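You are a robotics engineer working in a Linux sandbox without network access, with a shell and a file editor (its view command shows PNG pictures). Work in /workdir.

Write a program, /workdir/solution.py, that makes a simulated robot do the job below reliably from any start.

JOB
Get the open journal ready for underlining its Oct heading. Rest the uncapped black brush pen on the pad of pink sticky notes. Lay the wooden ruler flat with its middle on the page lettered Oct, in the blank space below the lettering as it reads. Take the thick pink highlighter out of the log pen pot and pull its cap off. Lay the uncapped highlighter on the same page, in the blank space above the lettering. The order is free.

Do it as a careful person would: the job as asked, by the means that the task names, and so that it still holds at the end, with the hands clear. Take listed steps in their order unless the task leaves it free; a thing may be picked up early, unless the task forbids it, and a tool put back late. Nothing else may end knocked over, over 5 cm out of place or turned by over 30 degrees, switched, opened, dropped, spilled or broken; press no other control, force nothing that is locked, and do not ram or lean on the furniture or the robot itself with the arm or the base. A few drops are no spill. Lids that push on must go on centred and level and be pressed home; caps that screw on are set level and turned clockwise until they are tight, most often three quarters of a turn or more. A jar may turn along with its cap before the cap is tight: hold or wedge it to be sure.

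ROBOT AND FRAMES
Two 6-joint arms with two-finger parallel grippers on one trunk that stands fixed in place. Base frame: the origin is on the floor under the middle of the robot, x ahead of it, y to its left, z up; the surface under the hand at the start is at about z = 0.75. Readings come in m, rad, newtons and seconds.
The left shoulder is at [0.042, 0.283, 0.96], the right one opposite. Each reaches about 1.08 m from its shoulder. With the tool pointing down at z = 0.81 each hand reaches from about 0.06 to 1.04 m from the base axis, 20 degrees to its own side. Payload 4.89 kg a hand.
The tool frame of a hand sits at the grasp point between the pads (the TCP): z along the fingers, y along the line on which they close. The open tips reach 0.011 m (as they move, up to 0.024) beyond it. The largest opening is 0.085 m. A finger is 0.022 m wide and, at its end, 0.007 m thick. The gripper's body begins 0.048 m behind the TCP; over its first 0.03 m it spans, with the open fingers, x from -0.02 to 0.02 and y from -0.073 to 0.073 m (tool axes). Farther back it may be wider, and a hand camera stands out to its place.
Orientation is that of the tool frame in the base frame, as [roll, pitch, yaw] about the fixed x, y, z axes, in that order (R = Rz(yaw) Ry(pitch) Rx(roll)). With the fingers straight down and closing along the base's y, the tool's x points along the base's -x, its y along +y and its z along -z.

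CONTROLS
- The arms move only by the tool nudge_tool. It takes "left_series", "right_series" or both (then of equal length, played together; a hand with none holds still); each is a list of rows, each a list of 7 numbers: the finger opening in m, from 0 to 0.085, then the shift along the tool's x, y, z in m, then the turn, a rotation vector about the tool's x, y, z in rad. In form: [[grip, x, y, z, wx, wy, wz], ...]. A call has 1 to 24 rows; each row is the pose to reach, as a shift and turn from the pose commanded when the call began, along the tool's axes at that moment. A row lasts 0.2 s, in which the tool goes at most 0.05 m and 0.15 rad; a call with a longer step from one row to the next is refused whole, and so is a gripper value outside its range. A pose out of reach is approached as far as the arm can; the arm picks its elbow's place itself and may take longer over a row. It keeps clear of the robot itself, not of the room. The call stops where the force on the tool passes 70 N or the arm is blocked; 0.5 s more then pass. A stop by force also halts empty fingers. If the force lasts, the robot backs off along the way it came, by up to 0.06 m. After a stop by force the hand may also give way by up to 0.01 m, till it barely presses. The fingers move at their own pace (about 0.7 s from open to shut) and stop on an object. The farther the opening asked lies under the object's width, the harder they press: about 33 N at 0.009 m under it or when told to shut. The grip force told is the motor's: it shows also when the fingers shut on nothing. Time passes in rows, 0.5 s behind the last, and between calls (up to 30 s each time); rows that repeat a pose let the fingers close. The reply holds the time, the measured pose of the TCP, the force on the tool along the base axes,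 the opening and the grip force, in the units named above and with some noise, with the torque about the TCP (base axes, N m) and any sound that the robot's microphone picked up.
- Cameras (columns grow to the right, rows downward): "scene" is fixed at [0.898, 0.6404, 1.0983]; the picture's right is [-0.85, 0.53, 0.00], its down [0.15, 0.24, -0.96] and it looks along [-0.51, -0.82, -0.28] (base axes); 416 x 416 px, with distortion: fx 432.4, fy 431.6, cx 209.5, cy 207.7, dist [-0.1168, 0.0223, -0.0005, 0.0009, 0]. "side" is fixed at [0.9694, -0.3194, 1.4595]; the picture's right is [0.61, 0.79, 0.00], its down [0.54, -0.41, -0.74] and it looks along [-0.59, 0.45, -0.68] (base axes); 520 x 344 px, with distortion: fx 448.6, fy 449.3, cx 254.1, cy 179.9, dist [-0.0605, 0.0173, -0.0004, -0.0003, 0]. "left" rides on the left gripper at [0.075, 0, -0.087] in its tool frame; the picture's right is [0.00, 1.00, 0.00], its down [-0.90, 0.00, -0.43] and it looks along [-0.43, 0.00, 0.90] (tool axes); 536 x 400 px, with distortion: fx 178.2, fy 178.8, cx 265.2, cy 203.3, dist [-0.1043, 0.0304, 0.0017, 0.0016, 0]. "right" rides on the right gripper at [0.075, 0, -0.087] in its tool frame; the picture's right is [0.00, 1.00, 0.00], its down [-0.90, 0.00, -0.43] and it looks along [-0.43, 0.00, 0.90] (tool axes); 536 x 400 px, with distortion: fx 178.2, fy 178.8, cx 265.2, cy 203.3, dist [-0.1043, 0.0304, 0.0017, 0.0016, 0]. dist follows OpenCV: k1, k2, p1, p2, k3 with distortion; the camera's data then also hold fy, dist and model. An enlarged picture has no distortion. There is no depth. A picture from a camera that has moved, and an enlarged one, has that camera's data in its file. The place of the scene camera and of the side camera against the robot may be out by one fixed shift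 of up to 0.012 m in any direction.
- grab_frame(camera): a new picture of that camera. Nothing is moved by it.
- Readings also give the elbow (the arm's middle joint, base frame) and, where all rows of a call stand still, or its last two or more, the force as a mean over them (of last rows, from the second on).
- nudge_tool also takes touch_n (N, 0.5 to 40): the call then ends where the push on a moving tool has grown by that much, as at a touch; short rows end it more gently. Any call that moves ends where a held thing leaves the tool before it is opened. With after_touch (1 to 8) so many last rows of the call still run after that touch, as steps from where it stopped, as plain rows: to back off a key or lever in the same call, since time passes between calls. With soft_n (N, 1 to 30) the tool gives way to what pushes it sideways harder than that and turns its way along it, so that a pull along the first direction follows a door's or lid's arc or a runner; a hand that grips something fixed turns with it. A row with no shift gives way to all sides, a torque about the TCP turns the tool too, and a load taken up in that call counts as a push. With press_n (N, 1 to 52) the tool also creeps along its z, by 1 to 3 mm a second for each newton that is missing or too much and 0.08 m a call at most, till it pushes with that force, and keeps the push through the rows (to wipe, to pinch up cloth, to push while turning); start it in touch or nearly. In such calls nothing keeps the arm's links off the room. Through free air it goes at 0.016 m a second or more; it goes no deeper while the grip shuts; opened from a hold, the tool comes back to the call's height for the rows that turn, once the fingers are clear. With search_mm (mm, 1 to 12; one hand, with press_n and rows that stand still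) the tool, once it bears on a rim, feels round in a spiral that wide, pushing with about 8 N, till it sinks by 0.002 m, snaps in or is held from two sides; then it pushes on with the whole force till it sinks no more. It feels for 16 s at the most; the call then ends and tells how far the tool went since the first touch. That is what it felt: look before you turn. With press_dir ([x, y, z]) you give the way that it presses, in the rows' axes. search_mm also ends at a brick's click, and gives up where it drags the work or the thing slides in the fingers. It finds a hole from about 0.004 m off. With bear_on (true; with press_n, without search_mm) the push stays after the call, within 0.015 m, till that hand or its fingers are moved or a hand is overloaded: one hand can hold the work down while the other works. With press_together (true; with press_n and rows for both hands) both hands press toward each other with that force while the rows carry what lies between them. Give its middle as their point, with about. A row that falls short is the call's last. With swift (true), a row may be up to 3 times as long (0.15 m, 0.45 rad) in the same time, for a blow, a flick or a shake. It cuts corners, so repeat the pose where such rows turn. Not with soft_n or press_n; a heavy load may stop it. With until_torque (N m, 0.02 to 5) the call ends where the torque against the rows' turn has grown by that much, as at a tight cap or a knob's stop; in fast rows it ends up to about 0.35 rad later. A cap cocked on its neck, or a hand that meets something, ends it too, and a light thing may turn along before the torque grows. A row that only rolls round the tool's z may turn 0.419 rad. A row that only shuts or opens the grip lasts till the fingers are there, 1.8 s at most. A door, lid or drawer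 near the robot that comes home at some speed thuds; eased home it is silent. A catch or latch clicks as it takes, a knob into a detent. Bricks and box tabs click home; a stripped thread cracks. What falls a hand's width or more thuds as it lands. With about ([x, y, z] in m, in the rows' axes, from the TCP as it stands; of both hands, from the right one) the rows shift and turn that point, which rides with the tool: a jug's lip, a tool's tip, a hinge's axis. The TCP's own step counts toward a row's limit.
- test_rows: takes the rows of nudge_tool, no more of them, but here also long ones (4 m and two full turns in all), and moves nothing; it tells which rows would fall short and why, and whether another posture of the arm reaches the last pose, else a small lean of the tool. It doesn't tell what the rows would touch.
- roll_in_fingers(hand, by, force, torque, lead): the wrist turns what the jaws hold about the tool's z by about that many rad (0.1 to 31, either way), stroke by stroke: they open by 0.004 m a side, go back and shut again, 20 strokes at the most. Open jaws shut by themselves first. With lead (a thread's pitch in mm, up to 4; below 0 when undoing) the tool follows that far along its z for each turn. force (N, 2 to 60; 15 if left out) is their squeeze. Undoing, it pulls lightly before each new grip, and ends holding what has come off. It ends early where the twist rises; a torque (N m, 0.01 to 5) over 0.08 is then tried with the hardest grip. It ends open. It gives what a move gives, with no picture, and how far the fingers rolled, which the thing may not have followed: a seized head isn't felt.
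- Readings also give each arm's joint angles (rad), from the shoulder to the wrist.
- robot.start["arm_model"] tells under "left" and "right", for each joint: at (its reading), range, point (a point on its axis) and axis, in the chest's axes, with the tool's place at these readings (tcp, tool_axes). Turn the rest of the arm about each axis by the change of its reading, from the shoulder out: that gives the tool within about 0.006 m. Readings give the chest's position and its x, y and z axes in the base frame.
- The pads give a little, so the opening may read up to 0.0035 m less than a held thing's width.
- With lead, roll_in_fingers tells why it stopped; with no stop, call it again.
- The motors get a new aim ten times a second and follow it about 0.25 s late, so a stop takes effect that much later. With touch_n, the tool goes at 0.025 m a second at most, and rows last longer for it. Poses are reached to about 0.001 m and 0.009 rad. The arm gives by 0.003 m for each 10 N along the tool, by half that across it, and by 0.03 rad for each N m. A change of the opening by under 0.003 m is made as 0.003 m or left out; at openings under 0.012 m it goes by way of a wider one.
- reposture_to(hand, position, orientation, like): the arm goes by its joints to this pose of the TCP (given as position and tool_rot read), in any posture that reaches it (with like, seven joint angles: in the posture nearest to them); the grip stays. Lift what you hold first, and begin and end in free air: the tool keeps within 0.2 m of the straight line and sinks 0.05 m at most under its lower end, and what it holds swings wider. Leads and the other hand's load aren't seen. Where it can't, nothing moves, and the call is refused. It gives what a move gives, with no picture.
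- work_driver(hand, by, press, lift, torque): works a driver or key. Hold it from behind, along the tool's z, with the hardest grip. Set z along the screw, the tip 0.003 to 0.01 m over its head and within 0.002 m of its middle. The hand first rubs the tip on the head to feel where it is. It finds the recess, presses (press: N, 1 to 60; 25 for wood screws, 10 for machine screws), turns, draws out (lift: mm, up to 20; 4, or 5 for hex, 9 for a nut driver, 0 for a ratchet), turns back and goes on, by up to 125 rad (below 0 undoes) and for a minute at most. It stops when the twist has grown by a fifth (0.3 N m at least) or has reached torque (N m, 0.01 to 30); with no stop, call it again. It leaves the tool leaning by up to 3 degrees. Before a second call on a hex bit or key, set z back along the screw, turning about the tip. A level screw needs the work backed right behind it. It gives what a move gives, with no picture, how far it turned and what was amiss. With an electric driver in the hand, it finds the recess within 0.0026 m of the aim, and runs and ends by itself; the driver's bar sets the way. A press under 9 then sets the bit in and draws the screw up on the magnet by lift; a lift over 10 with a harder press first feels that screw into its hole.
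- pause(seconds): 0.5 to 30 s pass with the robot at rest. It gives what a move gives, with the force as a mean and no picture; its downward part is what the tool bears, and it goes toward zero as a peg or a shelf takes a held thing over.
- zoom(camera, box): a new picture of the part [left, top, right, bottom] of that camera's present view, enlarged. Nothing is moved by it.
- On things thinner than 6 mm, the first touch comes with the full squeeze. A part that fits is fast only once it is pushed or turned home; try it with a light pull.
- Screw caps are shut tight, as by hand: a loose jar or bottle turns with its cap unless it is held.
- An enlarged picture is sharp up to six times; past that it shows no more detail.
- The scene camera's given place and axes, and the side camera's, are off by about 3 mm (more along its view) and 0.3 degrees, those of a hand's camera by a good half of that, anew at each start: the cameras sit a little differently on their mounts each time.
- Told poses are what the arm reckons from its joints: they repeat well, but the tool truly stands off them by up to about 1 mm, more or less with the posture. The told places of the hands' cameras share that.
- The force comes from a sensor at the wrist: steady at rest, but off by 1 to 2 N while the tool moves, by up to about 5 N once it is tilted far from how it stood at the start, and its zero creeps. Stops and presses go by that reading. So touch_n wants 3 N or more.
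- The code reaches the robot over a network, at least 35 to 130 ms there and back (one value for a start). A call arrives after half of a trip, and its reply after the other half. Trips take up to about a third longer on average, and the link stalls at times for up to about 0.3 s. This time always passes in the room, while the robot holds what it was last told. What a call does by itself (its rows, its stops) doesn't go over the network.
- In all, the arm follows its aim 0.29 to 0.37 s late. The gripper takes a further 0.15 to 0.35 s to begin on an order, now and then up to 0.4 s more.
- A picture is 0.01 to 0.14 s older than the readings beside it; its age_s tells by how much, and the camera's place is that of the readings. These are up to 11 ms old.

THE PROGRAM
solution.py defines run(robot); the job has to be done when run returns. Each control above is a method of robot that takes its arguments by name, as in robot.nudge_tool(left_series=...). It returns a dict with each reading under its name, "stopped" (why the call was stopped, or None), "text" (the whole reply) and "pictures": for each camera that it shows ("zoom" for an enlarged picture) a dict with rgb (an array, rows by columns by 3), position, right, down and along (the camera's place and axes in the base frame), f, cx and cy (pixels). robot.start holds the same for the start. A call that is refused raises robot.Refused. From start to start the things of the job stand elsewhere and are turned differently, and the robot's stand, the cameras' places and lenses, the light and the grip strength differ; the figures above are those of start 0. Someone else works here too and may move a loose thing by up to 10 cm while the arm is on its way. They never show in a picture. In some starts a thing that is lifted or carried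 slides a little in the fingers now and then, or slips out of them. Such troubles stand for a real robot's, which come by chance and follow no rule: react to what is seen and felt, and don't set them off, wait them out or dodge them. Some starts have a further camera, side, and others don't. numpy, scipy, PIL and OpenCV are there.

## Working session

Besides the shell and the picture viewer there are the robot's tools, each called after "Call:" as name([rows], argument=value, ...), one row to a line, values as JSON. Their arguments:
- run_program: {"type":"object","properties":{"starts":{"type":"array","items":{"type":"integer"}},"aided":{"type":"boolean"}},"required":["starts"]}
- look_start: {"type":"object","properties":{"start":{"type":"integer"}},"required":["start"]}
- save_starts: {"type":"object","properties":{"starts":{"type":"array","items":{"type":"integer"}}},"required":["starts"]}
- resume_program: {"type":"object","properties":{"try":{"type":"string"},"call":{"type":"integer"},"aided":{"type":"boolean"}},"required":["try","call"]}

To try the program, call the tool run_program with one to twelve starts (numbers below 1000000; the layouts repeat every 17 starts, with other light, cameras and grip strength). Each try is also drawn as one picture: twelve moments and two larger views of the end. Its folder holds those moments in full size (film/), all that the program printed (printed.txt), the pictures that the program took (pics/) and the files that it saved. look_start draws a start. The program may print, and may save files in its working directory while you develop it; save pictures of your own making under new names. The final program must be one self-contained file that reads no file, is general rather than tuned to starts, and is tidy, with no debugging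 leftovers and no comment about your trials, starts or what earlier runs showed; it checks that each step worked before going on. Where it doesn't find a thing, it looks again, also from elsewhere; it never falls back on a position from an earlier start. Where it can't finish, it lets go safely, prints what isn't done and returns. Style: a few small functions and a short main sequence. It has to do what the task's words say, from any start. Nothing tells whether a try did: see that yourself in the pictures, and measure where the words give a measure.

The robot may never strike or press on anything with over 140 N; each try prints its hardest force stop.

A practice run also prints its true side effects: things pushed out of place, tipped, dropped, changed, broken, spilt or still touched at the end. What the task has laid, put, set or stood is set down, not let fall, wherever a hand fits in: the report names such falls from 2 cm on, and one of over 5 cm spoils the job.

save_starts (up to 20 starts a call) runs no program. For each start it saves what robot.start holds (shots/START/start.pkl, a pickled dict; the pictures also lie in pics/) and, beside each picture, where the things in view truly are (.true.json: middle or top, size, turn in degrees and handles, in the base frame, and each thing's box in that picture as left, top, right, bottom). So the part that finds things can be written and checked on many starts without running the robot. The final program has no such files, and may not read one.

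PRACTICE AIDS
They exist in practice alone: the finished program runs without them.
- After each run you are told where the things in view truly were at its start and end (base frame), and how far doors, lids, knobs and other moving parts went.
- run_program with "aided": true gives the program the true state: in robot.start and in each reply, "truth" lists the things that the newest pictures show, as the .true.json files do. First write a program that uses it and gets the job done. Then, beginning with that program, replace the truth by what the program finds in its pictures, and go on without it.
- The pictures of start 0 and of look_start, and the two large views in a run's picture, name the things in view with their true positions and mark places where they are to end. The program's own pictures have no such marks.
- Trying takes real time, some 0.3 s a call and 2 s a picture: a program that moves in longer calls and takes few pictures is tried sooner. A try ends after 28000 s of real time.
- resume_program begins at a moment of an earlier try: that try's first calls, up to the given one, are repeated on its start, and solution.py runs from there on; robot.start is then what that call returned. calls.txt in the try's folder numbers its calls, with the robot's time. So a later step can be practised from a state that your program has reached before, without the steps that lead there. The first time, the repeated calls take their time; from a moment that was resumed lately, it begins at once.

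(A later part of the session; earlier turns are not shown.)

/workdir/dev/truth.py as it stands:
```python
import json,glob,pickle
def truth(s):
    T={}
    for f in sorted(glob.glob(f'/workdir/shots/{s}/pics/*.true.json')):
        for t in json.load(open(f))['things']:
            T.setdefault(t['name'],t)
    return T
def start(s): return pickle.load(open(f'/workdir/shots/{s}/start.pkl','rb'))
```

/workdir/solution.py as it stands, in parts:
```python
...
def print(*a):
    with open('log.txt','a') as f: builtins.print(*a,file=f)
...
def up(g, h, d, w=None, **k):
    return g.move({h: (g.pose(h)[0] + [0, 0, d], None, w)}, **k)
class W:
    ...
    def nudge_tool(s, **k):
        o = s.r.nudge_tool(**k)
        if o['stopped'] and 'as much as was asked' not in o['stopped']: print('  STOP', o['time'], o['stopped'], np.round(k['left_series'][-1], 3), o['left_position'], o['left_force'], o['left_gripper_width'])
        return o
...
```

```bash
cd /workdir; cat > dev/main.py <<'E'
"""Gets the journal ready: pen on the pink pad, ruler below Oct, uncapped highlighter above it.

Everything is found with the hand cameras. Two kinds of vector are used throughout:
  spot: [x, y, heading] of a thing that lies on the desk
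  pose: [x, y, z, lean about x, lean about y, yaw] of a hand; no lean means fingers down
"""
from collections import namedtuple

import cv2
import numpy as np
from numpy.linalg import norm
from scipy import ndimage
from scipy.optimize import minimize
from scipy.spatial.transform import Rotation

DESK = 0.75
PAGE = DESK + 0.007
PAD_TOP = DESK + 0.010
POT_RIM = DESK + 0.064

# Heights of the TCP.
CARRY = DESK + 0.056
HOVER = DESK + 0.12
TRAVEL = DESK + 0.21
LOOK = DESK + 0.32

HANDS = ("left", "right")
PARK = {"left": [0.42, 0.45, LOOK, 0, 0, 0], "right": [0.42, -0.45, LOOK, 0, 0, 0]}
CAMERA_BEHIND = 0.075
UNSEEN = 0.3  # what a colour map reads outside the picture and behind the fingers
QUARTER = np.pi / 2

# From the middle of the open journal, as it reads: (up the page, to the left).
BELOW_LETTERING = (-0.063, -0.07)
ABOVE_LETTERING = (0.073, -0.07)
CAP_TO_BARREL = 0.065  # from the top of the cap to the middle of the barrel


class NotDone(Exception):
    """A step could not be finished."""


# ---------------------------------------------------------------- geometry

def offset(spot, ahead, left=0.0, turn=0.0):
    """The spot that lies so far ahead and to the left of another."""
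    c, s = np.cos(spot[2]), np.sin(spot[2])
    return np.array([spot[0] + c * ahead - s * left, spot[1] + s * ahead + c * left, spot[2] + turn])


def within(spot, goal, along, across):
    """Whether spot is that close to goal, along and across the goal's heading."""
    gap = offset([0, 0, -goal[2]], *(spot[:2] - goal[:2]))
    return abs(gap[0]) < along and abs(gap[1]) < across


def facing(spot, heading):
    """The spot, turned end for end if that brings it nearer to the heading."""
    return np.r_[spot[:2], heading + (spot[2] - heading + QUARTER) % np.pi - QUARTER]


def over(spot, z):
    return np.array([spot[0], spot[1], z, 0, 0, spot[2]])


def shifted(pose, shift):
    return pose + np.r_[shift, 0, 0, 0]


def tool_axes(pose):
    """The tool's x, y and z in the base frame, as rows."""
    turn = Rotation.from_rotvec([pose[3], pose[4], 0]) * Rotation.from_euler("z", pose[5])
    return (turn.as_matrix() * [-1, 1, -1]).T


def lean_along(up):
    """The lean that tips the vertical onto a direction."""
    across = np.array([-up[1], up[0]])
    return across * np.arctan2(norm(across), up[2]) / max(norm(across), 1e-9)


def tip_reach(opening):
    """How far the fingertips stand beyond the TCP."""
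    return np.interp(opening, [0.016, 0.025, 0.034, 0.046, 0.06, 0.085],
                     [0.024, 0.0238, 0.0231, 0.0216, 0.0188, 0.011])


def grid(centre, reach, step):
    ticks = np.arange(-reach, reach + step / 2, step)
    return np.stack(np.meshgrid(centre[0] + ticks, centre[1] + ticks, indexing="ij"), -1)


def level(z):
    """The horizontal plane at z, as a map from xy to points."""
    return lambda xy: np.insert(xy, 2, z, axis=-1)


# ---------------------------------------------------------------- colours, each as a map from 0 to 1

def ramp(value, zero, one):
    return np.clip((value - zero) / (one - zero), 0, 1)


def tones(rgb):
    """Log brightness, and red and blue against green, which exposure changes little."""
    r, g, b = cv2.split(np.log(cv2.GaussianBlur(rgb.astype(np.float32), (0, 0), 0.7) + 4))
    return r, r - g, b - g


def pink(rgb):
    _, red, blue = tones(rgb)
    return ramp(red + blue, 0.05, 0.3)


def deep_pink(rgb):
    _, red, blue = tones(rgb)
    return ramp(red + blue, 0.1, 0.65) * ramp(blue, -0.12, 0.0)


def black(rgb):
    bright = tones(rgb)[0]
    around = cv2.morphologyEx(bright, cv2.MORPH_CLOSE, np.ones((25, 25)))
    return ramp(around - bright, 0.3, 0.8)


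def white(rgb):
    bright, red, blue = tones(rgb)
    return ramp(blue, -0.35, -0.12) * ramp(red, 0.25, 0.12) * ramp(bright, 4.3, 4.7)


def pale_wood(rgb):
    _, red, blue = tones(rgb)
    return ramp(blue, -0.8, -0.3) * ramp(red - blue, 0.12, 0.25) * (1 - black(rgb))


def bare_desk(rgb):
    blue = cv2.blur(tones(rgb)[2], (3, 3))
    return ramp(abs(blue - np.median(blue)), 0.25, 0.15) * (1 - black(rgb))


def ink(rgb):
    darkest = cv2.blur(rgb.min(axis=2), (2, 2))
    return ramp(cv2.morphologyEx(darkest, cv2.MORPH_BLACKHAT, np.ones((25, 25))) / 255, 0.08, 0.3)


# length and width of the outline, the height it is seen at, and the contrast it needs
Thing = namedtuple("Thing", "name colour length width z contrast")
JOURNAL = Thing("journal", white, 0.284, 0.212, PAGE + 0.002, 0.4)
PAD = Thing("pad of sticky notes", pink, 0.076, 0.076, PAD_TOP, 0.55)
PEN = Thing("brush pen", black, 0.14, 0.011, DESK + 0.011, 0.36)
RULER = Thing("ruler", pale_wood, 0.312, 0.034, DESK + 0.005, 0.24)
MARKER = Thing("highlighter", deep_pink, 0.118, 0.016, DESK + 0.012, 0.4)
LYING_CAP = Thing("highlighter's cap", deep_pink, 0.03, 0.017, DESK + 0.009, 0.45)
STANDING_CAP = Thing("highlighter's cap", deep_pink, 0.016, 0.016, DESK + 0.032, 0.45)


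# ---------------------------------------------------------------- reading pictures

def reader(picture, colour):
    """A function that tells how much of the colour the picture shows at points in the room."""
    values = colour(picture["rgb"])
    k1, k2, p1, p2, k3 = picture.get("dist", np.zeros(5))

    def read(points):
        ray = points - picture["position"]
        depth = np.maximum(ray @ picture["along"], 1e-3)
        x, y = ray @ picture["right"] / depth, ray @ picture["down"] / depth
        r = x * x + y * y
        k = 1 + r * (k1 + r * (k2 + r * k3))
        u = picture["f"] * (x * k + 2 * p1 * x * y + p2 * (r + 2 * x * x))
        v = picture.get("fy", picture["f"]) * (y * k + p1 * (r + 2 * y * y) + 2 * p2 * x * y)
        seen = ndimage.map_coordinates(values, [v + picture["cy"], u + picture["cx"]], order=1, cval=UNSEEN)
        return np.where(y < 0.05, seen, UNSEEN)

    return read


def outline(length, width):
    """Points just inside and outside a rectangle, and weights that sum them to its contrast."""
    points, weights = [], []
    for depth in np.array([-1, -0.6, -0.25, 0.25, 0.6, 1]) * min(0.008, 0.45 * width):
        for side in (-1, 1):
            points += [(t * length, side * (width / 2 - depth)) for t in np.linspace(-0.47, 0.47, 36)]
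            points += [(side * (length / 2 - depth), t * width) for t in np.linspace(-0.35, 0.35, 12)]
            weights += [np.sign(depth)] * 48
    return np.array(points), 2 * np.array(weights) / len(weights)


def turned(points, angle):
    c, s = np.cos(angle), np.sin(angle)
    return points @ [[c, s], [-s, c]]


def climb(score, guess, steps):
    """The best score near a guess, and where it is."""
    simplex = np.vstack([guess, guess + np.diag(steps)])
    best = minimize(lambda v: -score(v), guess, method="Nelder-Mead", options={"initial_simplex": simplex})
    return -best.fun, best.x


def match(picture, thing, centre, reach, plane=None):
    """The contrast and spot of the best fit of a thing's outline within reach of centre."""
    step = 0.003
    plane = plane or level(thing.z)
    read = reader(picture, thing.colour)
    points, weights = outline(thing.length, thing.width)
    rim = int(norm(points, axis=1).max() / step) + 2
    places = grid(centre, reach + rim * step, step)
    view = read(plane(places)).astype(np.float32)
    fits = []
    for heading in np.linspace(-QUARTER, QUARTER, 12 + int(300 * thing.length), endpoint=False):
        kernel = np.zeros((2 * rim + 1, 2 * rim + 1), np.float32)
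        np.add.at(kernel, tuple(np.rint(turned(points, heading).T / step).astype(int) + rim), weights)
        _, peak, _, (column, row) = cv2.minMaxLoc(cv2.filter2D(view, -1, kernel)[rim:-rim, rim:-rim])
        fits.append((peak, *places[row + rim, column + rim], heading))
    return climb(lambda spot: weights @ read(plane(spot[:2] + turned(points, spot[2]))),
                 np.array(max(fits)[1:]), [0.002, 0.002, 0.003 / thing.length])


def colour_at(picture, colour, spot, length, width, z):
    """The mean of a colour over a level rectangle."""
    patch = turned(grid((0, 0), 0.5, 0.025) * [length, width], spot[2]) + spot[:2]
    return reader(picture, colour)(level(z)(patch)).mean()


def raised_pink(pictures, centre, reach):
    """The middle of the largest body above the pot's rim that is pink in both pictures, or None."""
    places = grid(centre, reach, 0.004)
    cells = np.array([level(z)(places) for z in np.arange(POT_RIM + 0.006, POT_RIM + 0.07, 0.004)])
    filled = np.all([reader(picture, deep_pink)(cells) > 0.6 for picture in pictures], axis=0)
    labels, count = ndimage.label(ndimage.binary_dilation(filled, iterations=2))
    bodies = [cells[filled & (labels == n + 1)] for n in range(count)]
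    bodies = [body for body in bodies if len(body) > 40 and np.ptp(body[:, 2]) > 0.025]
    return max(bodies, key=len).mean(axis=0) if bodies else None


def match_upright(pictures, middle):
    """The contrast, and the top and lean, of the highlighter's upper part seen from two sides."""
    reads = [reader(picture, deep_pink) for picture in pictures]
    downward = np.linspace(0.004, 0.066, 24)[:, None, None]
    outward = np.array([-3.5, -2, -0.8, 0.8, 2, 3.5])[:, None] / 1000
    weights = -np.sign(outward[:, 0]) / 3

    def score(rod):
        top, down = rod[:3], tool_axes(np.r_[rod, 0])[2]
        total = 0
        for picture, read in zip(pictures, reads):
            side = np.cross(down, top - picture["position"])
            side /= norm(side)
            far = np.cross(side, down)
            for edge in (side, -side):
                total += 0.4 * read(top + downward * down + (0.0083 + outward) * edge).mean(axis=0) @ weights
            total += 0.2 * read(top + 0.0075 * far + outward * (far - down) * 0.7) @ weights
        return total / len(pictures)

    rods = [np.r_[middle - rise * tool_axes(np.r_[middle, lean, 0])[2], lean]
            for lean in grid((0, 0), 0.7, 0.1).reshape(-1, 2) for rise in (0.022, 0.032)]
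    rod = max(rods, key=score)
    for _ in range(2):
        contrast, rod = climb(score, rod, [0.003, 0.003, 0.004, 0.06, 0.06])
    return contrast, rod


# ---------------------------------------------------------------- the robot

class Rig:
    """The two arms and their cameras, and where each thing was last known to be."""

    def __init__(self, robot):
        self.robot = robot
        self.state = robot.start
        self.opening = dict.fromkeys(HANDS, 0.085)
        self.last = {}
        self.views = []
        self.reading = None

    def pose(self, hand):
        axes = Rotation.from_euler("xyz", self.state[f"{hand}_tool_rot"]).as_matrix().T
        lean = lean_along(-axes[2])
        ahead = Rotation.from_rotvec([*lean, 0]).inv().apply(-axes[0])
        return np.r_[self.state[f"{hand}_position"], lean, np.arctan2(ahead[1], ahead[0])]

    def spot(self, hand):
        return self.pose(hand)[[0, 1, 5]]

    def holds(self, hand):
        return self.state[f"{hand}_gripper_width"] > self.opening[hand] + 0.005

    def row(self, hand, pose):
        now = self.pose(hand)
        turn = Rotation.from_matrix(tool_axes(now) @ tool_axes(pose).T).as_rotvec()
        return np.r_[self.opening[hand], tool_axes(now) @ (pose - now)[:3], turn].tolist()

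    def move(self, goals, step=0.04, **options):
        """Straight to the poses, by step per row; False if the move was stopped."""
        while True:
            gaps = np.array([goal - self.pose(hand) for hand, goal in goals.items()])
            turns = norm(gaps[:, 3:5], axis=1) + abs(gaps[:, 5])
            count = int(max(norm(gaps[:, :3], axis=1).max(), turns.max() / 3) / step) + 1
            for hand, goal in goals.items():
                path = np.linspace(self.pose(hand), goal, count + 1)[1:19]
                options[f"{hand}_series"] = [self.row(hand, pose) for pose in path]
            self.state = self.robot.nudge_tool(**options)
            if self.state["stopped"] or len(path) == count:
                return not self.state["stopped"]

    def to_height(self, hand, z, step=0.02, **options):
        pose = self.pose(hand)
        return self.move({hand: shifted(pose, [0, 0, z - pose[2]])}, step, **options)

    def lower(self, hand, z):
        """Gently down to z or to a touch; an early touch is felt for a second time."""
        for _ in range(2):
            self.to_height(hand, z, 0.003, touch_n=3.5)
            if self.pose(hand)[2] < z + 0.012:
                return

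    def grip(self, hand, opening):
        self.opening[hand] = max(opening, 0.0)
        self.state = self.robot.nudge_tool(**{f"{hand}_series": [[self.opening[hand]] + [0.0] * 6]})

    def travel(self, goals, opening=0.06):
        """Empty hands go to their poses above all that is on the desk; a hand with none parks."""
        goals = {hand: np.array(goals.get(hand, PARK[hand]), float) for hand in HANDS}
        for hand in HANDS:
            if self.pose(hand)[2] < TRAVEL - 0.01:
                self.to_height(hand, TRAVEL, 0.03)
        self.opening = dict.fromkeys(HANDS, opening)
        high = {hand: shifted(goal, [0, 0, max(TRAVEL - goal[2], 0)]) for hand, goal in goals.items()}
        low = {hand: goal for hand, goal in goals.items() if goal[2] < TRAVEL}
        if not (self.move(high) and (not low or self.move(low, 0.02))):
            raise NotDone(f"an arm was {self.state['stopped']}")

    def picture(self, hand):
        return self.robot.grab_frame(camera=hand)["pictures"][hand]

    def look_down(self, place, z=LOOK):
        """An enlarged picture from straight above a place."""
        hand = "left" if place[1] > 0 else "right"
        self.travel({hand: [place[0] + CAMERA_BEHIND, place[1], z, 0, 0, 0]})
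        lens = self.robot.start["pictures"][hand]
        box = np.array([-0.82, -1.12, 0.82, 0.08]) * lens["f"] + [lens["cx"], lens["cy"]] * 2
        return self.robot.zoom(camera=hand, box=[max(int(edge), 0) for edge in box])["pictures"]["zoom"]

    def look_from_both_sides(self, x, y, z, apart):
        self.travel({"left": [x, y + apart / 2, z, 0, 0, 0], "right": [x, y - apart / 2, z, 0, 0, 0]})
        return [self.picture(hand) for hand in HANDS]

    def surveys(self):
        """Pairs of pictures of the whole desk: the last ones, then new ones from other places."""
        if self.views:
            yield self.views
        for y, z in ((0.0, LOOK + 0.05), (0.12, LOOK), (-0.12, LOOK)):
            self.views = [self.look_from_both_sides(x, y, z, 0.4) for x in (0.45, 0.74)]
            yield self.views


# ---------------------------------------------------------------- finding things

def guesses(rig, thing):
    """Places worth a close look: where the thing was last, then its best fits over the desk."""
    if thing in rig.last:
        yield rig.last[thing]
    for views in rig.surveys():
        fits = [match(picture, thing, (0.53, picture["position"][1]), 0.36) for pair in views for picture in pair]
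        for _, spot in sorted(fits, key=lambda fit: -fit[0])[:2]:
            yield spot


def find(rig, thing):
    """The spot of a lying thing, measured from straight above."""
    for guess in guesses(rig, thing):
        for _ in range(2):
            contrast, spot = match(rig.look_down(guess), thing, guess, 0.12)
            if contrast > thing.contrast and norm(spot[:2] - guess[:2]) < 0.03:
                rig.last[thing] = spot
                return spot
            if contrast < 0.7 * thing.contrast:
                break
            guess = spot
    raise NotDone(f"the {thing.name} was not found")


def find_space(rig, space):
    """The spot of a blank space on the Oct page, headed along the lettering.

    Oct is on the right-hand page, the only one that is blank at its top and foot; that tells
    which way up the journal reads.
    """
    middle = offset(find(rig, JOURNAL), 0, turn=QUARTER)
    if rig.reading is None:
        picture = rig.look_down(middle, TRAVEL + 0.03)
        rig.reading = min((middle[2], middle[2] + np.pi), key=lambda up: sum(
            colour_at(picture, ink, offset(facing(middle, up), *blank), 0.04, 0.11, PAGE)
            for blank in (BELOW_LETTERING, ABOVE_LETTERING)))
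    return offset(facing(middle, rig.reading), *space, turn=-QUARTER)


def find_in_pot(rig):
    """The top and lean of the highlighter where it stands in the pot, or None."""
    for views in rig.surveys():
        for rough in (raised_pink(pair, (0.55, 0), 0.42) for pair in views[::-1]):
            for _ in range(2):
                if rough is None:
                    break
                pair = rig.look_from_both_sides(rough[0] - 0.005, rough[1], DESK + 0.27, 0.3)
                aimed, rough = rough, raised_pink(pair, rough, 0.15)
                if rough is not None and norm(rough[:2] - aimed[:2]) < 0.015:
                    contrast, rod = match_upright(pair, rough)
                    if contrast > 0.4:
                        return rod
    return None


def find_free_spot(rig):
    """A place in front of the robot with bare desk all round it."""
    centre = np.array([0.42, 0.03])
    places = grid(centre, 0.3, 0.003)
    bare = reader(rig.look_down(centre), bare_desk)(level(DESK)(places)) > 0.5
    room = np.minimum(ndimage.distance_transform_edt(ndimage.median_filter(bare, 3)) * 0.003, 0.14)
    gaps = abs(places - centre)
    merit = np.where((gaps < [0.06, 0.15]).all(axis=2), room - 0.1 * norm(gaps, axis=2), -1)
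    return np.r_[places.reshape(-1, 2)[merit.argmax()], -QUARTER]


def find_dark_ring(rig, spot, distance):
    """The spot headed to the end that shows the cap's dark rim, and whether either end does."""
    picture = rig.look_down(spot, HOVER + 0.03)
    ends = [facing(spot, heading) for heading in (-QUARTER, QUARTER)]
    darkness = [max(colour_at(picture, black, offset(end, distance + slide), 0.002, 0.008, MARKER.z + 0.005)
                    for slide in np.arange(-0.007, 0.0075, 0.001)) for end in ends]
    return ends[np.argmax(darkness)], max(darkness) > 0.35


def cap_stands(rig):
    """Whether the cap stands on end where it was last."""
    place = rig.last[LYING_CAP]
    for _ in range(2):
        picture = rig.look_down(place, TRAVEL)
        standing, place = match(picture, STANDING_CAP, place, 0.04)
    return standing > max(STANDING_CAP.contrast, match(picture, LYING_CAP, place, 0.02)[0])


# ---------------------------------------------------------------- handling things

def pick(rig, hand, thing, spot, along=0.0):
    """Grips a lying thing from above, so far along from its middle; False if that failed."""
    opening = thing.width + 0.018
    rig.travel({hand: over(spot, HOVER)}, opening)
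    contrast, seen = match(rig.picture(hand), thing, spot, 0.02)
    seen = facing(seen, spot[2])
    if contrast < 0.4 * thing.contrast or not within(seen, spot, 0.02, 0.01) or abs(seen[2] - spot[2]) > 0.2:
        return False
    rig.move({hand: over(offset((spot + seen) / 2, along), CARRY)}, 0.005, touch_n=5)
    rig.lower(hand, DESK + tip_reach(opening) - 0.008)
    # The tips grow longer as they close, and must end just clear of the surface.
    rig.to_height(hand, rig.pose(hand)[2] + tip_reach(thing.width) - tip_reach(opening) + 0.0003)
    rig.grip(hand, thing.width - 0.012)
    return rig.holds(hand)


def carry(rig, hand, thing, poses):
    """Takes what the hand holds through the poses; False as soon as it is lost."""
    for pose in poses:
        arrived = rig.move({hand: pose}, 0.02)
        rig.last[thing] = rig.spot(hand)
        if not rig.holds(hand):
            return False
        if not arrived:
            raise NotDone(f"carrying the {thing.name}, the arm was {rig.state['stopped']}")
    return True


def set_down(rig, hand, surface):
    """Lowers what the hand holds and lets it settle between the fingers; False if it fell."""
    width = rig.state[f"{hand}_gripper_width"]
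    rig.lower(hand, surface + tip_reach(width) + 0.001)
    held = rig.holds(hand)
    rig.grip(hand, width + 0.004)
    rig.grip(hand, width + 0.018)
    rig.to_height(hand, max(HOVER, rig.pose(hand)[2]), 0.012)
    return held


def transfer(rig, thing, spot, way, surface, along=0.0, height=CARRY):
    """Moves a lying thing through the spots of a way and lays it at the last; False on a miss or slip."""
    hand = "left" if spot[1] + way[-1][1] > 0 else "right"
    spot = facing(spot, 0)
    if not pick(rig, hand, thing, spot, along):
        return False
    spots = [spot]
    for goal in way:
        spots.append(facing(goal, np.clip(spots[-1][2], -0.9, 0.9)))
    poses = [over(offset(goal, along), height) for goal in spots]
    return carry(rig, hand, thing, poses) and set_down(rig, hand, surface)


def grip_places(count, shift):
    """Where along a thing to grip in each attempt: mostly its middle, at times beside it."""
    return np.resize([0, 0, 0, shift, -shift], count)


def draw_from_pot(rig, rod):
    """The right hand takes the highlighter by its cap and draws it out along its length."""
    pose = np.r_[rod, facing([0, 0, np.arctan2(-rod[3], rod[4])], 0)[2]]
    down = tool_axes(pose)[2]
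    rig.travel({"right": shifted(pose, -0.06 * down)}, 0.045)
    rig.last[MARKER] = rig.spot("right")
    body = rod[:3] + np.linspace(0.01, 0.06, 20)[:, None] * down
    if reader(rig.picture("right"), deep_pink)(body).mean() < 0.55:
        return False
    if not rig.move({"right": pose}, 0.005, touch_n=4):
        return False
    rig.grip("right", 0)
    return carry(rig, "right", MARKER, [shifted(pose, 0.075 * down / down[2])])


def meeting_poses(spot):
    """Both hands leaning apart over a spot: the right one along the cap, the left across the barrel."""
    middle = [spot[0], spot[1], DESK + 0.07]
    left, right = np.r_[middle, -QUARTER / 2, 0, -QUARTER], np.r_[middle, QUARTER / 2, 0, 0]
    return shifted(left, -0.014 * tool_axes(left)[2]), shifted(right, -CAP_TO_BARREL * tool_axes(right)[2])


def take_barrel(rig, left):
    """The left hand grips the barrel that sticks out of the right; False if there is none."""
    x, y, z = tool_axes(left)
    rig.grip("left", 0.055)
    rig.move({"left": shifted(left, -0.09 * z)})
    barrel = MARKER._replace(length=0.124)
    contrast, seen = match(rig.picture("left"), barrel, (0, 0), 0.025,
                           lambda xy: left[:3] + 0.014 * z + xy @ [-x, y])
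    ahead, aside, turn = offset(facing(seen, 0), barrel.length / 2 - CAP_TO_BARREL)
    if contrast < 0.5 * MARKER.contrast or abs(turn) > 0.6:
        return False
    pose = left + np.r_[aside * y - ahead * x, 0, 0, turn]
    rig.move({"left": shifted(pose, -0.04 * z)}, 0.02)
    rig.move({"left": pose}, 0.005, touch_n=5)
    rig.grip("left", 0)
    return True


def take_cap(rig, right):
    """The right hand grips the cap that sticks out of the left."""
    rig.grip("right", 0.045)
    rig.move({"right": shifted(right, -0.05 * tool_axes(right)[2])})
    rig.move({"right": right}, 0.005, touch_n=5)
    rig.grip("right", 0)


def pull_apart(rig):
    """The right hand pulls along the barrel; True if each hand then holds its part."""
    if all(map(rig.holds, HANDS)):
        rig.move({"right": shifted(rig.pose("right"), -0.05 * tool_axes(rig.pose("left"))[0])}, 0.003)
    return all(map(rig.holds, HANDS))


def uncap_from_pot(rig, rod, free):
    left, right = meeting_poses(free)
    if draw_from_pot(rig, rod) and carry(rig, "right", MARKER, [over([*right[:2], 0], TRAVEL - 0.02), right]):
        for _ in range(3):
            if not (rig.holds("right") and take_barrel(rig, left)) or pull_apart(rig):
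                break
            if rig.holds("right"):
                rig.grip("left", 0.055)
                rig.move({"left": shifted(left, -0.09 * tool_axes(left)[2])}, 0.02)
                rig.move({"right": right}, 0.02)


def uncap_from_desk(rig, free, along):
    """Picks up a highlighter that has fallen, and pulls its cap off if that is still on."""
    spot, capped = find_dark_ring(rig, find(rig, MARKER), 0.031)
    left, right = meeting_poses(free)
    if not capped:
        if pick(rig, "left", MARKER, facing(spot, 0), along):
            carry(rig, "left", MARKER, [over(rig.spot("left"), HOVER), over(free, HOVER)])
    elif not within(spot, free, 0.03, 0.03) or abs(spot[2] - free[2]) > 0.5:
        if pick(rig, "left", MARKER, facing(spot, 0), along):
            goal = facing(free, -np.cos(spot[2]))
            if carry(rig, "left", MARKER, [over(rig.spot("left"), HOVER), over(goal, HOVER)]):
                set_down(rig, "left", DESK)
    elif pick(rig, "left", MARKER, spot) and carry(rig, "left", MARKER, [over(spot, left[2]), left]):
        take_cap(rig, right)
        pull_apart(rig)


def tip_cap_upright(rig, spot):
    """Takes the lying cap with a leaning hand and turns it a quarter, onto its open end."""
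    aside = np.array([np.sin(spot[2]), -np.cos(spot[2])])
    yaw = spot[2] - np.pi
    before = np.r_[spot[:2], DESK + 0.0085, 0.87 * aside, yaw]
    after = np.r_[spot[:2], DESK + 0.016, (0.87 - QUARTER) * aside, yaw]
    before, after = (shifted(pose, [0, 0, 0.02] - 0.02 * tool_axes(pose)[2]) for pose in (before, after))
    rig.travel({"right": before}, 0.036)
    rig.lower("right", before[2] - 0.026)
    rig.to_height("right", rig.pose("right")[2] + 0.001)
    rig.grip("right", 0)
    if carry(rig, "right", LYING_CAP, [before, after]):
        rig.lower("right", after[2] - 0.026)
        rig.grip("right", 0.022)
    rig.grip("right", 0.04)


# ---------------------------------------------------------------- the steps
# Each step looks first, acts until it sees its result, and tells whether it had to act.

def rest_pen(rig):
    fell = False
    for attempt, along in enumerate(grip_places(10, 0.05)):
        pad, pen = find(rig, PAD), find(rig, PEN)
        if within(pen, pad, 0.02, 0.02) and not fell:
            return attempt > 0
        # The pen is longer than the pad, so it is laid with its side to the ruler.
        ruler = rig.last[RULER] if RULER in rig.last else find(rig, RULER)
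        gap = min((offset(ruler, t * RULER.length)[:2] - pad[:2] for t in np.linspace(-0.5, 0.5, 30)), key=norm)
        goal = np.r_[pad[:2], np.arctan2(gap[1], gap[0]) + QUARTER if norm(gap) < 0.13 else pen[2]]
        fell = not transfer(rig, PEN, pen, [np.r_[pad[:2], pen[2]], goal], PAD_TOP, along)
    raise NotDone("the pen does not stay on the pad")


def lay_ruler(rig):
    fell = False
    for attempt, along in enumerate(grip_places(20, 0.07)):
        # Toward the page's outer edge, the ruler weighs less on the arched page opposite.
        goal = offset(find_space(rig, BELOW_LETTERING), 0.028)
        ruler = find(rig, RULER)
        if within(ruler, goal, 0.018, 0.014) and abs(np.sin(ruler[2] - goal[2])) < 0.15 and not fell:
            return attempt > 0
        # It crosses the journal's edge aslant: right beside that edge, it could not be gripped.
        aslant = offset(goal, 0, turn=-0.45)
        fell = not transfer(rig, RULER, ruler, [np.r_[ruler[:2], aslant[2]], aslant, goal], PAGE + 0.001, along)
    raise NotDone("the ruler does not stay below the lettering")


def lay_highlighter(rig):
    laid = LYING_CAP in rig.last
    for attempt, along in enumerate(grip_places(12, 0.02)):
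        goal = find_space(rig, ABOVE_LETTERING)
        if laid:
            spot, capped = find_dark_ring(rig, find(rig, MARKER), 0.031)
            if within(spot, goal, 0.018, 0.016) and not capped:
                return attempt > 0
        free = find_free_spot(rig)
        rig.last.setdefault(LYING_CAP, free)
        rod = None if laid else find_in_pot(rig)
        if rod is None:
            uncap_from_desk(rig, free, along)
        else:
            uncap_from_pot(rig, rod, free)
        laid = put_parts_down(rig, goal, free)
    raise NotDone("the highlighter does not lie uncapped above the lettering")


def put_parts_down(rig, goal, free):
    """The left hand lays the barrel at goal, the right stands the cap at free; True if the barrel was laid."""
    way = [over(facing(offset(goal, 0, -0.12), -1), CARRY + 0.01), over(facing(goal, -1), CARRY)]
    laid = rig.holds("left") and carry(rig, "left", MARKER, way) and set_down(rig, "left", PAGE)
    if rig.holds("right"):
        rig.to_height("left", TRAVEL)
        rig.move({"left": np.array(PARK["left"])})
        if carry(rig, "right", LYING_CAP, [over([*free[:2], 0], rig.pose("right")[2])]):
            set_down(rig, "right", DESK)
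    return laid


def stand_cap(rig):
    if LYING_CAP not in rig.last:
        return False
    for attempt in range(10):
        if cap_stands(rig):
            return attempt > 0
        spot, _ = find_dark_ring(rig, find(rig, LYING_CAP), 0.015)
        if attempt and abs(spot[2] - QUARTER) < 0.5 and within(spot, free, 0.04, 0.04):
            tip_cap_upright(rig, spot)
            continue
        free = find_free_spot(rig)
        if pick(rig, "right", LYING_CAP, facing(spot, 0)):
            way = [over(rig.spot("right"), CARRY), over(facing(free, np.cos(spot[2])), CARRY)]
            if carry(rig, "right", LYING_CAP, way):
                set_down(rig, "right", DESK)
    raise NotDone("the cap does not stand upright")


def let_go(rig):
    for hand in HANDS:
        if rig.holds(hand):
            set_down(rig, hand, DESK)


def run(robot):
    rig = Rig(robot)
    for _ in range(4):
        acted, problems = False, []
        for step in (rest_pen, lay_ruler, lay_highlighter, stand_cap):
            try:
                acted |= step(rig)
            except (NotDone, robot.Refused) as problem:
                problems.append(f"{step.__name__}: {problem}")
                let_go(rig)
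        if not acted:
            break
    rig.travel({})
    print("Not done: " + "; ".join(problems) if problems else "Done.")
E
cat > dev/wrap.py <<'E'


# ======== development wrapper
import pickle as _pk, time as _tm, traceback as _tb
np.set_printoptions(precision=4, suppress=True, linewidth=220)
_S = {'t': 0, 'n': 0, 'depth': 0, 'truth': {}}
_N = {'purple-ink brush pen': 'pen', 'sticky notes': 'pad', 'ruler': 'ruler', 'pink highlighter': 'hl', 'pink highlighter cap': 'cap', 'log pen pot': 'pot'}
def _log(*a):
    with open('log.txt', 'a') as f: print(f"{_S['t']:6.1f} #{_S['n']:03d}", ' ' * _S['depth'], *a, file=f)
class _W:
    def __init__(s, r): s.r = r; s.start = r.start; s.Refused = r.Refused
    def __getattr__(s, n):
        def call(**k):
            o = getattr(s.r, n)(**k); _S['n'] += 1; _S['t'] = o.get('time', _S['t'])
            if o['stopped'] and 'as much as was asked' not in o['stopped']: _log('STOP', o['stopped'][:90], o['left_position'], o['right_position'])
            if o.get('heard'): _log('HEARD', o['heard'])
            if 'short' in o['text'] or 'reach' in o['text']: _log('TEXT', [l for l in o['text'].split('\n') if 'short' in l or 'reach' in l])
            for t in o.get('truth') or []:
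                if t['name'] in _N: _S['truth'][_N[t['name']]] = (t['centre'], t['yaw'], t['tilt'])
            return o
        return call
def _f(a):
    if isinstance(a, Thing): return a.name
    if isinstance(a, (Rig, dict)) or callable(a): return ''
    if isinstance(a, (list, tuple)): return '(' + ' '.join(_f(b) for b in a) + ')'
    if isinstance(a, (float, np.floating)): return f'{a:.3f}'
    return str(a)
def _trace(name, args=True):
    fn = globals()[name]
    def w(*a, **k):
        _S['depth'] += 1
        try: r = fn(*a, **k)
        except Exception as e:
            _S['depth'] -= 1; _log(name, 'RAISED', repr(e)); raise
        _S['depth'] -= 1
        _log(name, _f(a if args is True else a[:args]), '->', _f(r), _S['truth'] if _S['truth'] and name in ('pick', 'set_down', 'pull_apart', 'take_barrel', 'draw_from_pot', 'tip_cap_upright') else '')
        return r
    w.__name__ = name
    globals()[name] = w
for _n in ('match', 'raised_pink', 'match_upright', 'find_space', 'find_free_spot', 'find_dark_ring', 'cap_stands', 'pick', 'set_down', 'draw_from_pot', 'take_barrel', 'take_cap', 'pull_apart', 'tip_cap_upright', 'rest_pen', 'lay_ruler', 'lay_highlighter', 'stand_cap'):
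    if _n in globals(): _trace(_n)
_trace('carry', 3)
_grip = Rig.grip
def _g(s, hand, opening):
    _grip(s, hand, opening)
    if s.holds(hand) or opening < 0.001: _log('grip', hand, s.state[hand + '_gripper_width'], s.state[hand + '_gripper_force'], s.state[hand + '_position'], s.state[hand + '_force'])
Rig.grip = _g
_run = run
def run(robot):
    try: _run(_W(robot))
    except Exception:
        _log(_tb.format_exc()); raise
    _log('cpu', _tm.process_time())
E
cat > dev/build.sh <<'E'
#!/bin/bash
# usage: build.sh [extra files]  -> solution.py = main + wrapper + extras
cd /workdir; cat dev/main.py dev/wrap.py "$@" > solution.py; python3 -c "import ast;ast.parse(open('solution.py').read())"
E
chmod +x dev/build.sh; dev/build.sh
cat > dev/offline.py <<'E'
import sys,time
from truth import *
from main import *
np.set_printoptions(precision=3,suppress=True,linewidth=200)
res={}
for s in range(int(sys.argv[1]),int(sys.argv[2])):
    T=truth(s); d=start(s)
    tr={JOURNAL:np.add(T['october page foot space']['top'][:2],[0.063,0.07]),PAD:T['sticky notes']['centre'][:2],PEN:T['purple-ink brush pen']['centre'][:2],RULER:T['ruler']['centre'][:2]}
    for th,c in tr.items():
        fits=[match(d['pictures'][h],th,(0.53,d['pictures'][h]['position'][1]),0.36) for h in HANDS]
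        sc,sp=max(fits,key=lambda f:f[0]); e=norm(sp[:2]-c)
        res.setdefault(th.name,[]).append((sc,e))
        if e>0.02: print(s,th.name,round(sc,2),sp,c)
    pr=[d['pictures'][h] for h in HANDS]
for k,v in res.items():
    v=np.array(v); print(k,np.percentile(v[:,0],[0,5,50,100]),np.percentile(v[:,1],[50,90,100]))
E
cd dev; time (OMP_NUM_THREADS=1 python3 offline.py 0 38 > o1.txt & OMP_NUM_THREADS=1 python3 offline.py 38 77 > o2.txt; wait); cat o1.txt o2.txt
```

```text
2 ruler 0.34 [0.238 0.385 1.544] [0.342, 0.201]
5 ruler 0.46 [ 0.268 -0.345 -1.55 ] [0.47, 0.119]
10 brush pen 0.54 [ 0.288 -0.165 -1.579] [0.678, -0.058]
10 ruler 0.47 [ 0.279  0.332 -1.584] [0.41, 0.175]
13 ruler 0.26 [ 0.497 -0.615  0.045] [0.33, 0.133]
16 pad of sticky notes 0.37 [ 0.727 -0.019  1.351] [0.378, -0.26]
18 brush pen 0.32 [ 0.677  0.065 -1.564] [0.678, -0.008]
18 ruler 0.39 [ 0.284 -0.372 -1.539] [0.412, 0.266]
20 pad of sticky notes 0.35 [0.722 0.023 1.4  ] [0.331, -0.365]
21 journal 0.53 [ 0.604  0.128 -1.581] [0.605 0.15 ]
21 ruler 0.28 [ 0.398 -0.004  1.511] [0.407, 0.141]
26 ruler 0.3 [ 0.558  0.159 -1.584] [0.364, 0.31]
27 ruler 0.36 [ 0.466  0.143 -0.529] [0.41, 0.175]
28 ruler 0.39 [ 0.776  0.141 -1.574] [0.375, 0.098]
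31 pad of sticky notes 0.31 [ 0.632  0.307 -1.394] [0.357, -0.365]
32 pad of sticky notes 0.27 [ 0.621  0.431 -0.317] [0.319, -0.251]
33 ruler 0.28 [0.424 0.003 0.595] [0.36, -0.041]
35 ruler 0.5 [ 0.275 -0.343 -1.557] [0.412, 0.266]
37 pad of sticky notes 0.38 [ 0.634  0.359 -1.382] [0.331, -0.365]
37 ruler 0.29 [ 0.573 -0.602  0.047] [0.367, 0.351]
journal [0.416 0.432 0.495 0.809] [0.004 0.006 0.022]
pad of sticky notes [0.269 0.348 0.829 0.971] [0.004 0.462 0.785]
brush pen [0.315 0.343 0.486 0.54 ] [0.008 0.012 0.404]
ruler [0.259 0.277 0.356 0.496] [0.003 0.541 0.975]
38 ruler 0.3 [ 0.721  0.145 -1.576] [0.407, 0.141]
43 pad of sticky notes 0.35 [ 0.635  0.364 -1.378] [0.321, -0.242]
43 ruler 0.29 [ 0.665 -0.393 -0.052] [0.364, 0.31]
44 ruler 0.46 [0.277 0.334 1.561] [0.41, 0.175]
45 ruler 0.3 [0.775 0.259 1.549] [0.375, 0.098]
46 ruler 0.35 [ 0.773  0.244 -1.572] [0.349, 0.082]
48 ruler 0.32 [ 0.774  0.094 -1.582] [0.327, 0.064]
50 ruler 0.34 [ 0.426 -0.001  0.589] [0.36, -0.041]
52 ruler 0.33 [ 0.608 -0.619  0.035] [0.412, 0.266]
53 ruler 0.3 [ 0.587  0.448 -1.411] [0.342, 0.201]
54 ruler 0.37 [ 0.776  0.145 -1.562] [0.367, 0.351]
58 brush pen 0.52 [ 0.239 -0.132 -1.573] [0.628, 0.042]
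59 pad of sticky notes 0.38 [ 0.637  0.363 -1.394] [0.358, -0.04]
59 ruler 0.29 [ 0.767 -0.258 -1.571] [0.392, 0.165]
61 ruler 0.36 [ 0.294 -0.406 -1.555] [0.41, 0.175]
62 ruler 0.54 [ 0.225 -0.401 -1.569] [0.375, 0.098]
67 ruler 0.31 [ 0.571 -0.667  0.044] [0.36, -0.041]
68 ruler 0.32 [ 0.771  0.191 -1.576] [0.366, 0.023]
69 brush pen 0.25 [ 0.509 -0.1   -0.22 ] [0.678, -0.008]
69 ruler 0.56 [ 0.277 -0.367 -1.56 ] [0.412, 0.266]
71 pad of sticky notes 0.37 [ 0.632  0.36  -1.393] [0.331, -0.365]
71 ruler 0.31 [ 0.602  0.45  -1.503] [0.367, 0.351]
74 brush pen 0.58 [ 0.239 -0.151 -1.575] [0.628, -0.008]
76 ruler 0.29 [ 0.529  0.138 -1.57 ] [0.392, 0.165]
journal [0.374 0.426 0.67  0.859] [0.004 0.007 0.01 ]
pad of sticky notes [0.351 0.376 0.843 0.978] [0.003 0.007 0.785]
brush pen [0.249 0.355 0.471 0.577] [0.007 0.013 0.426]
ruler [0.287 0.293 0.358 0.562] [0.008 0.604 0.906]
real	1m48.455s
user	3m28.408s
sys	0m3.045s
```

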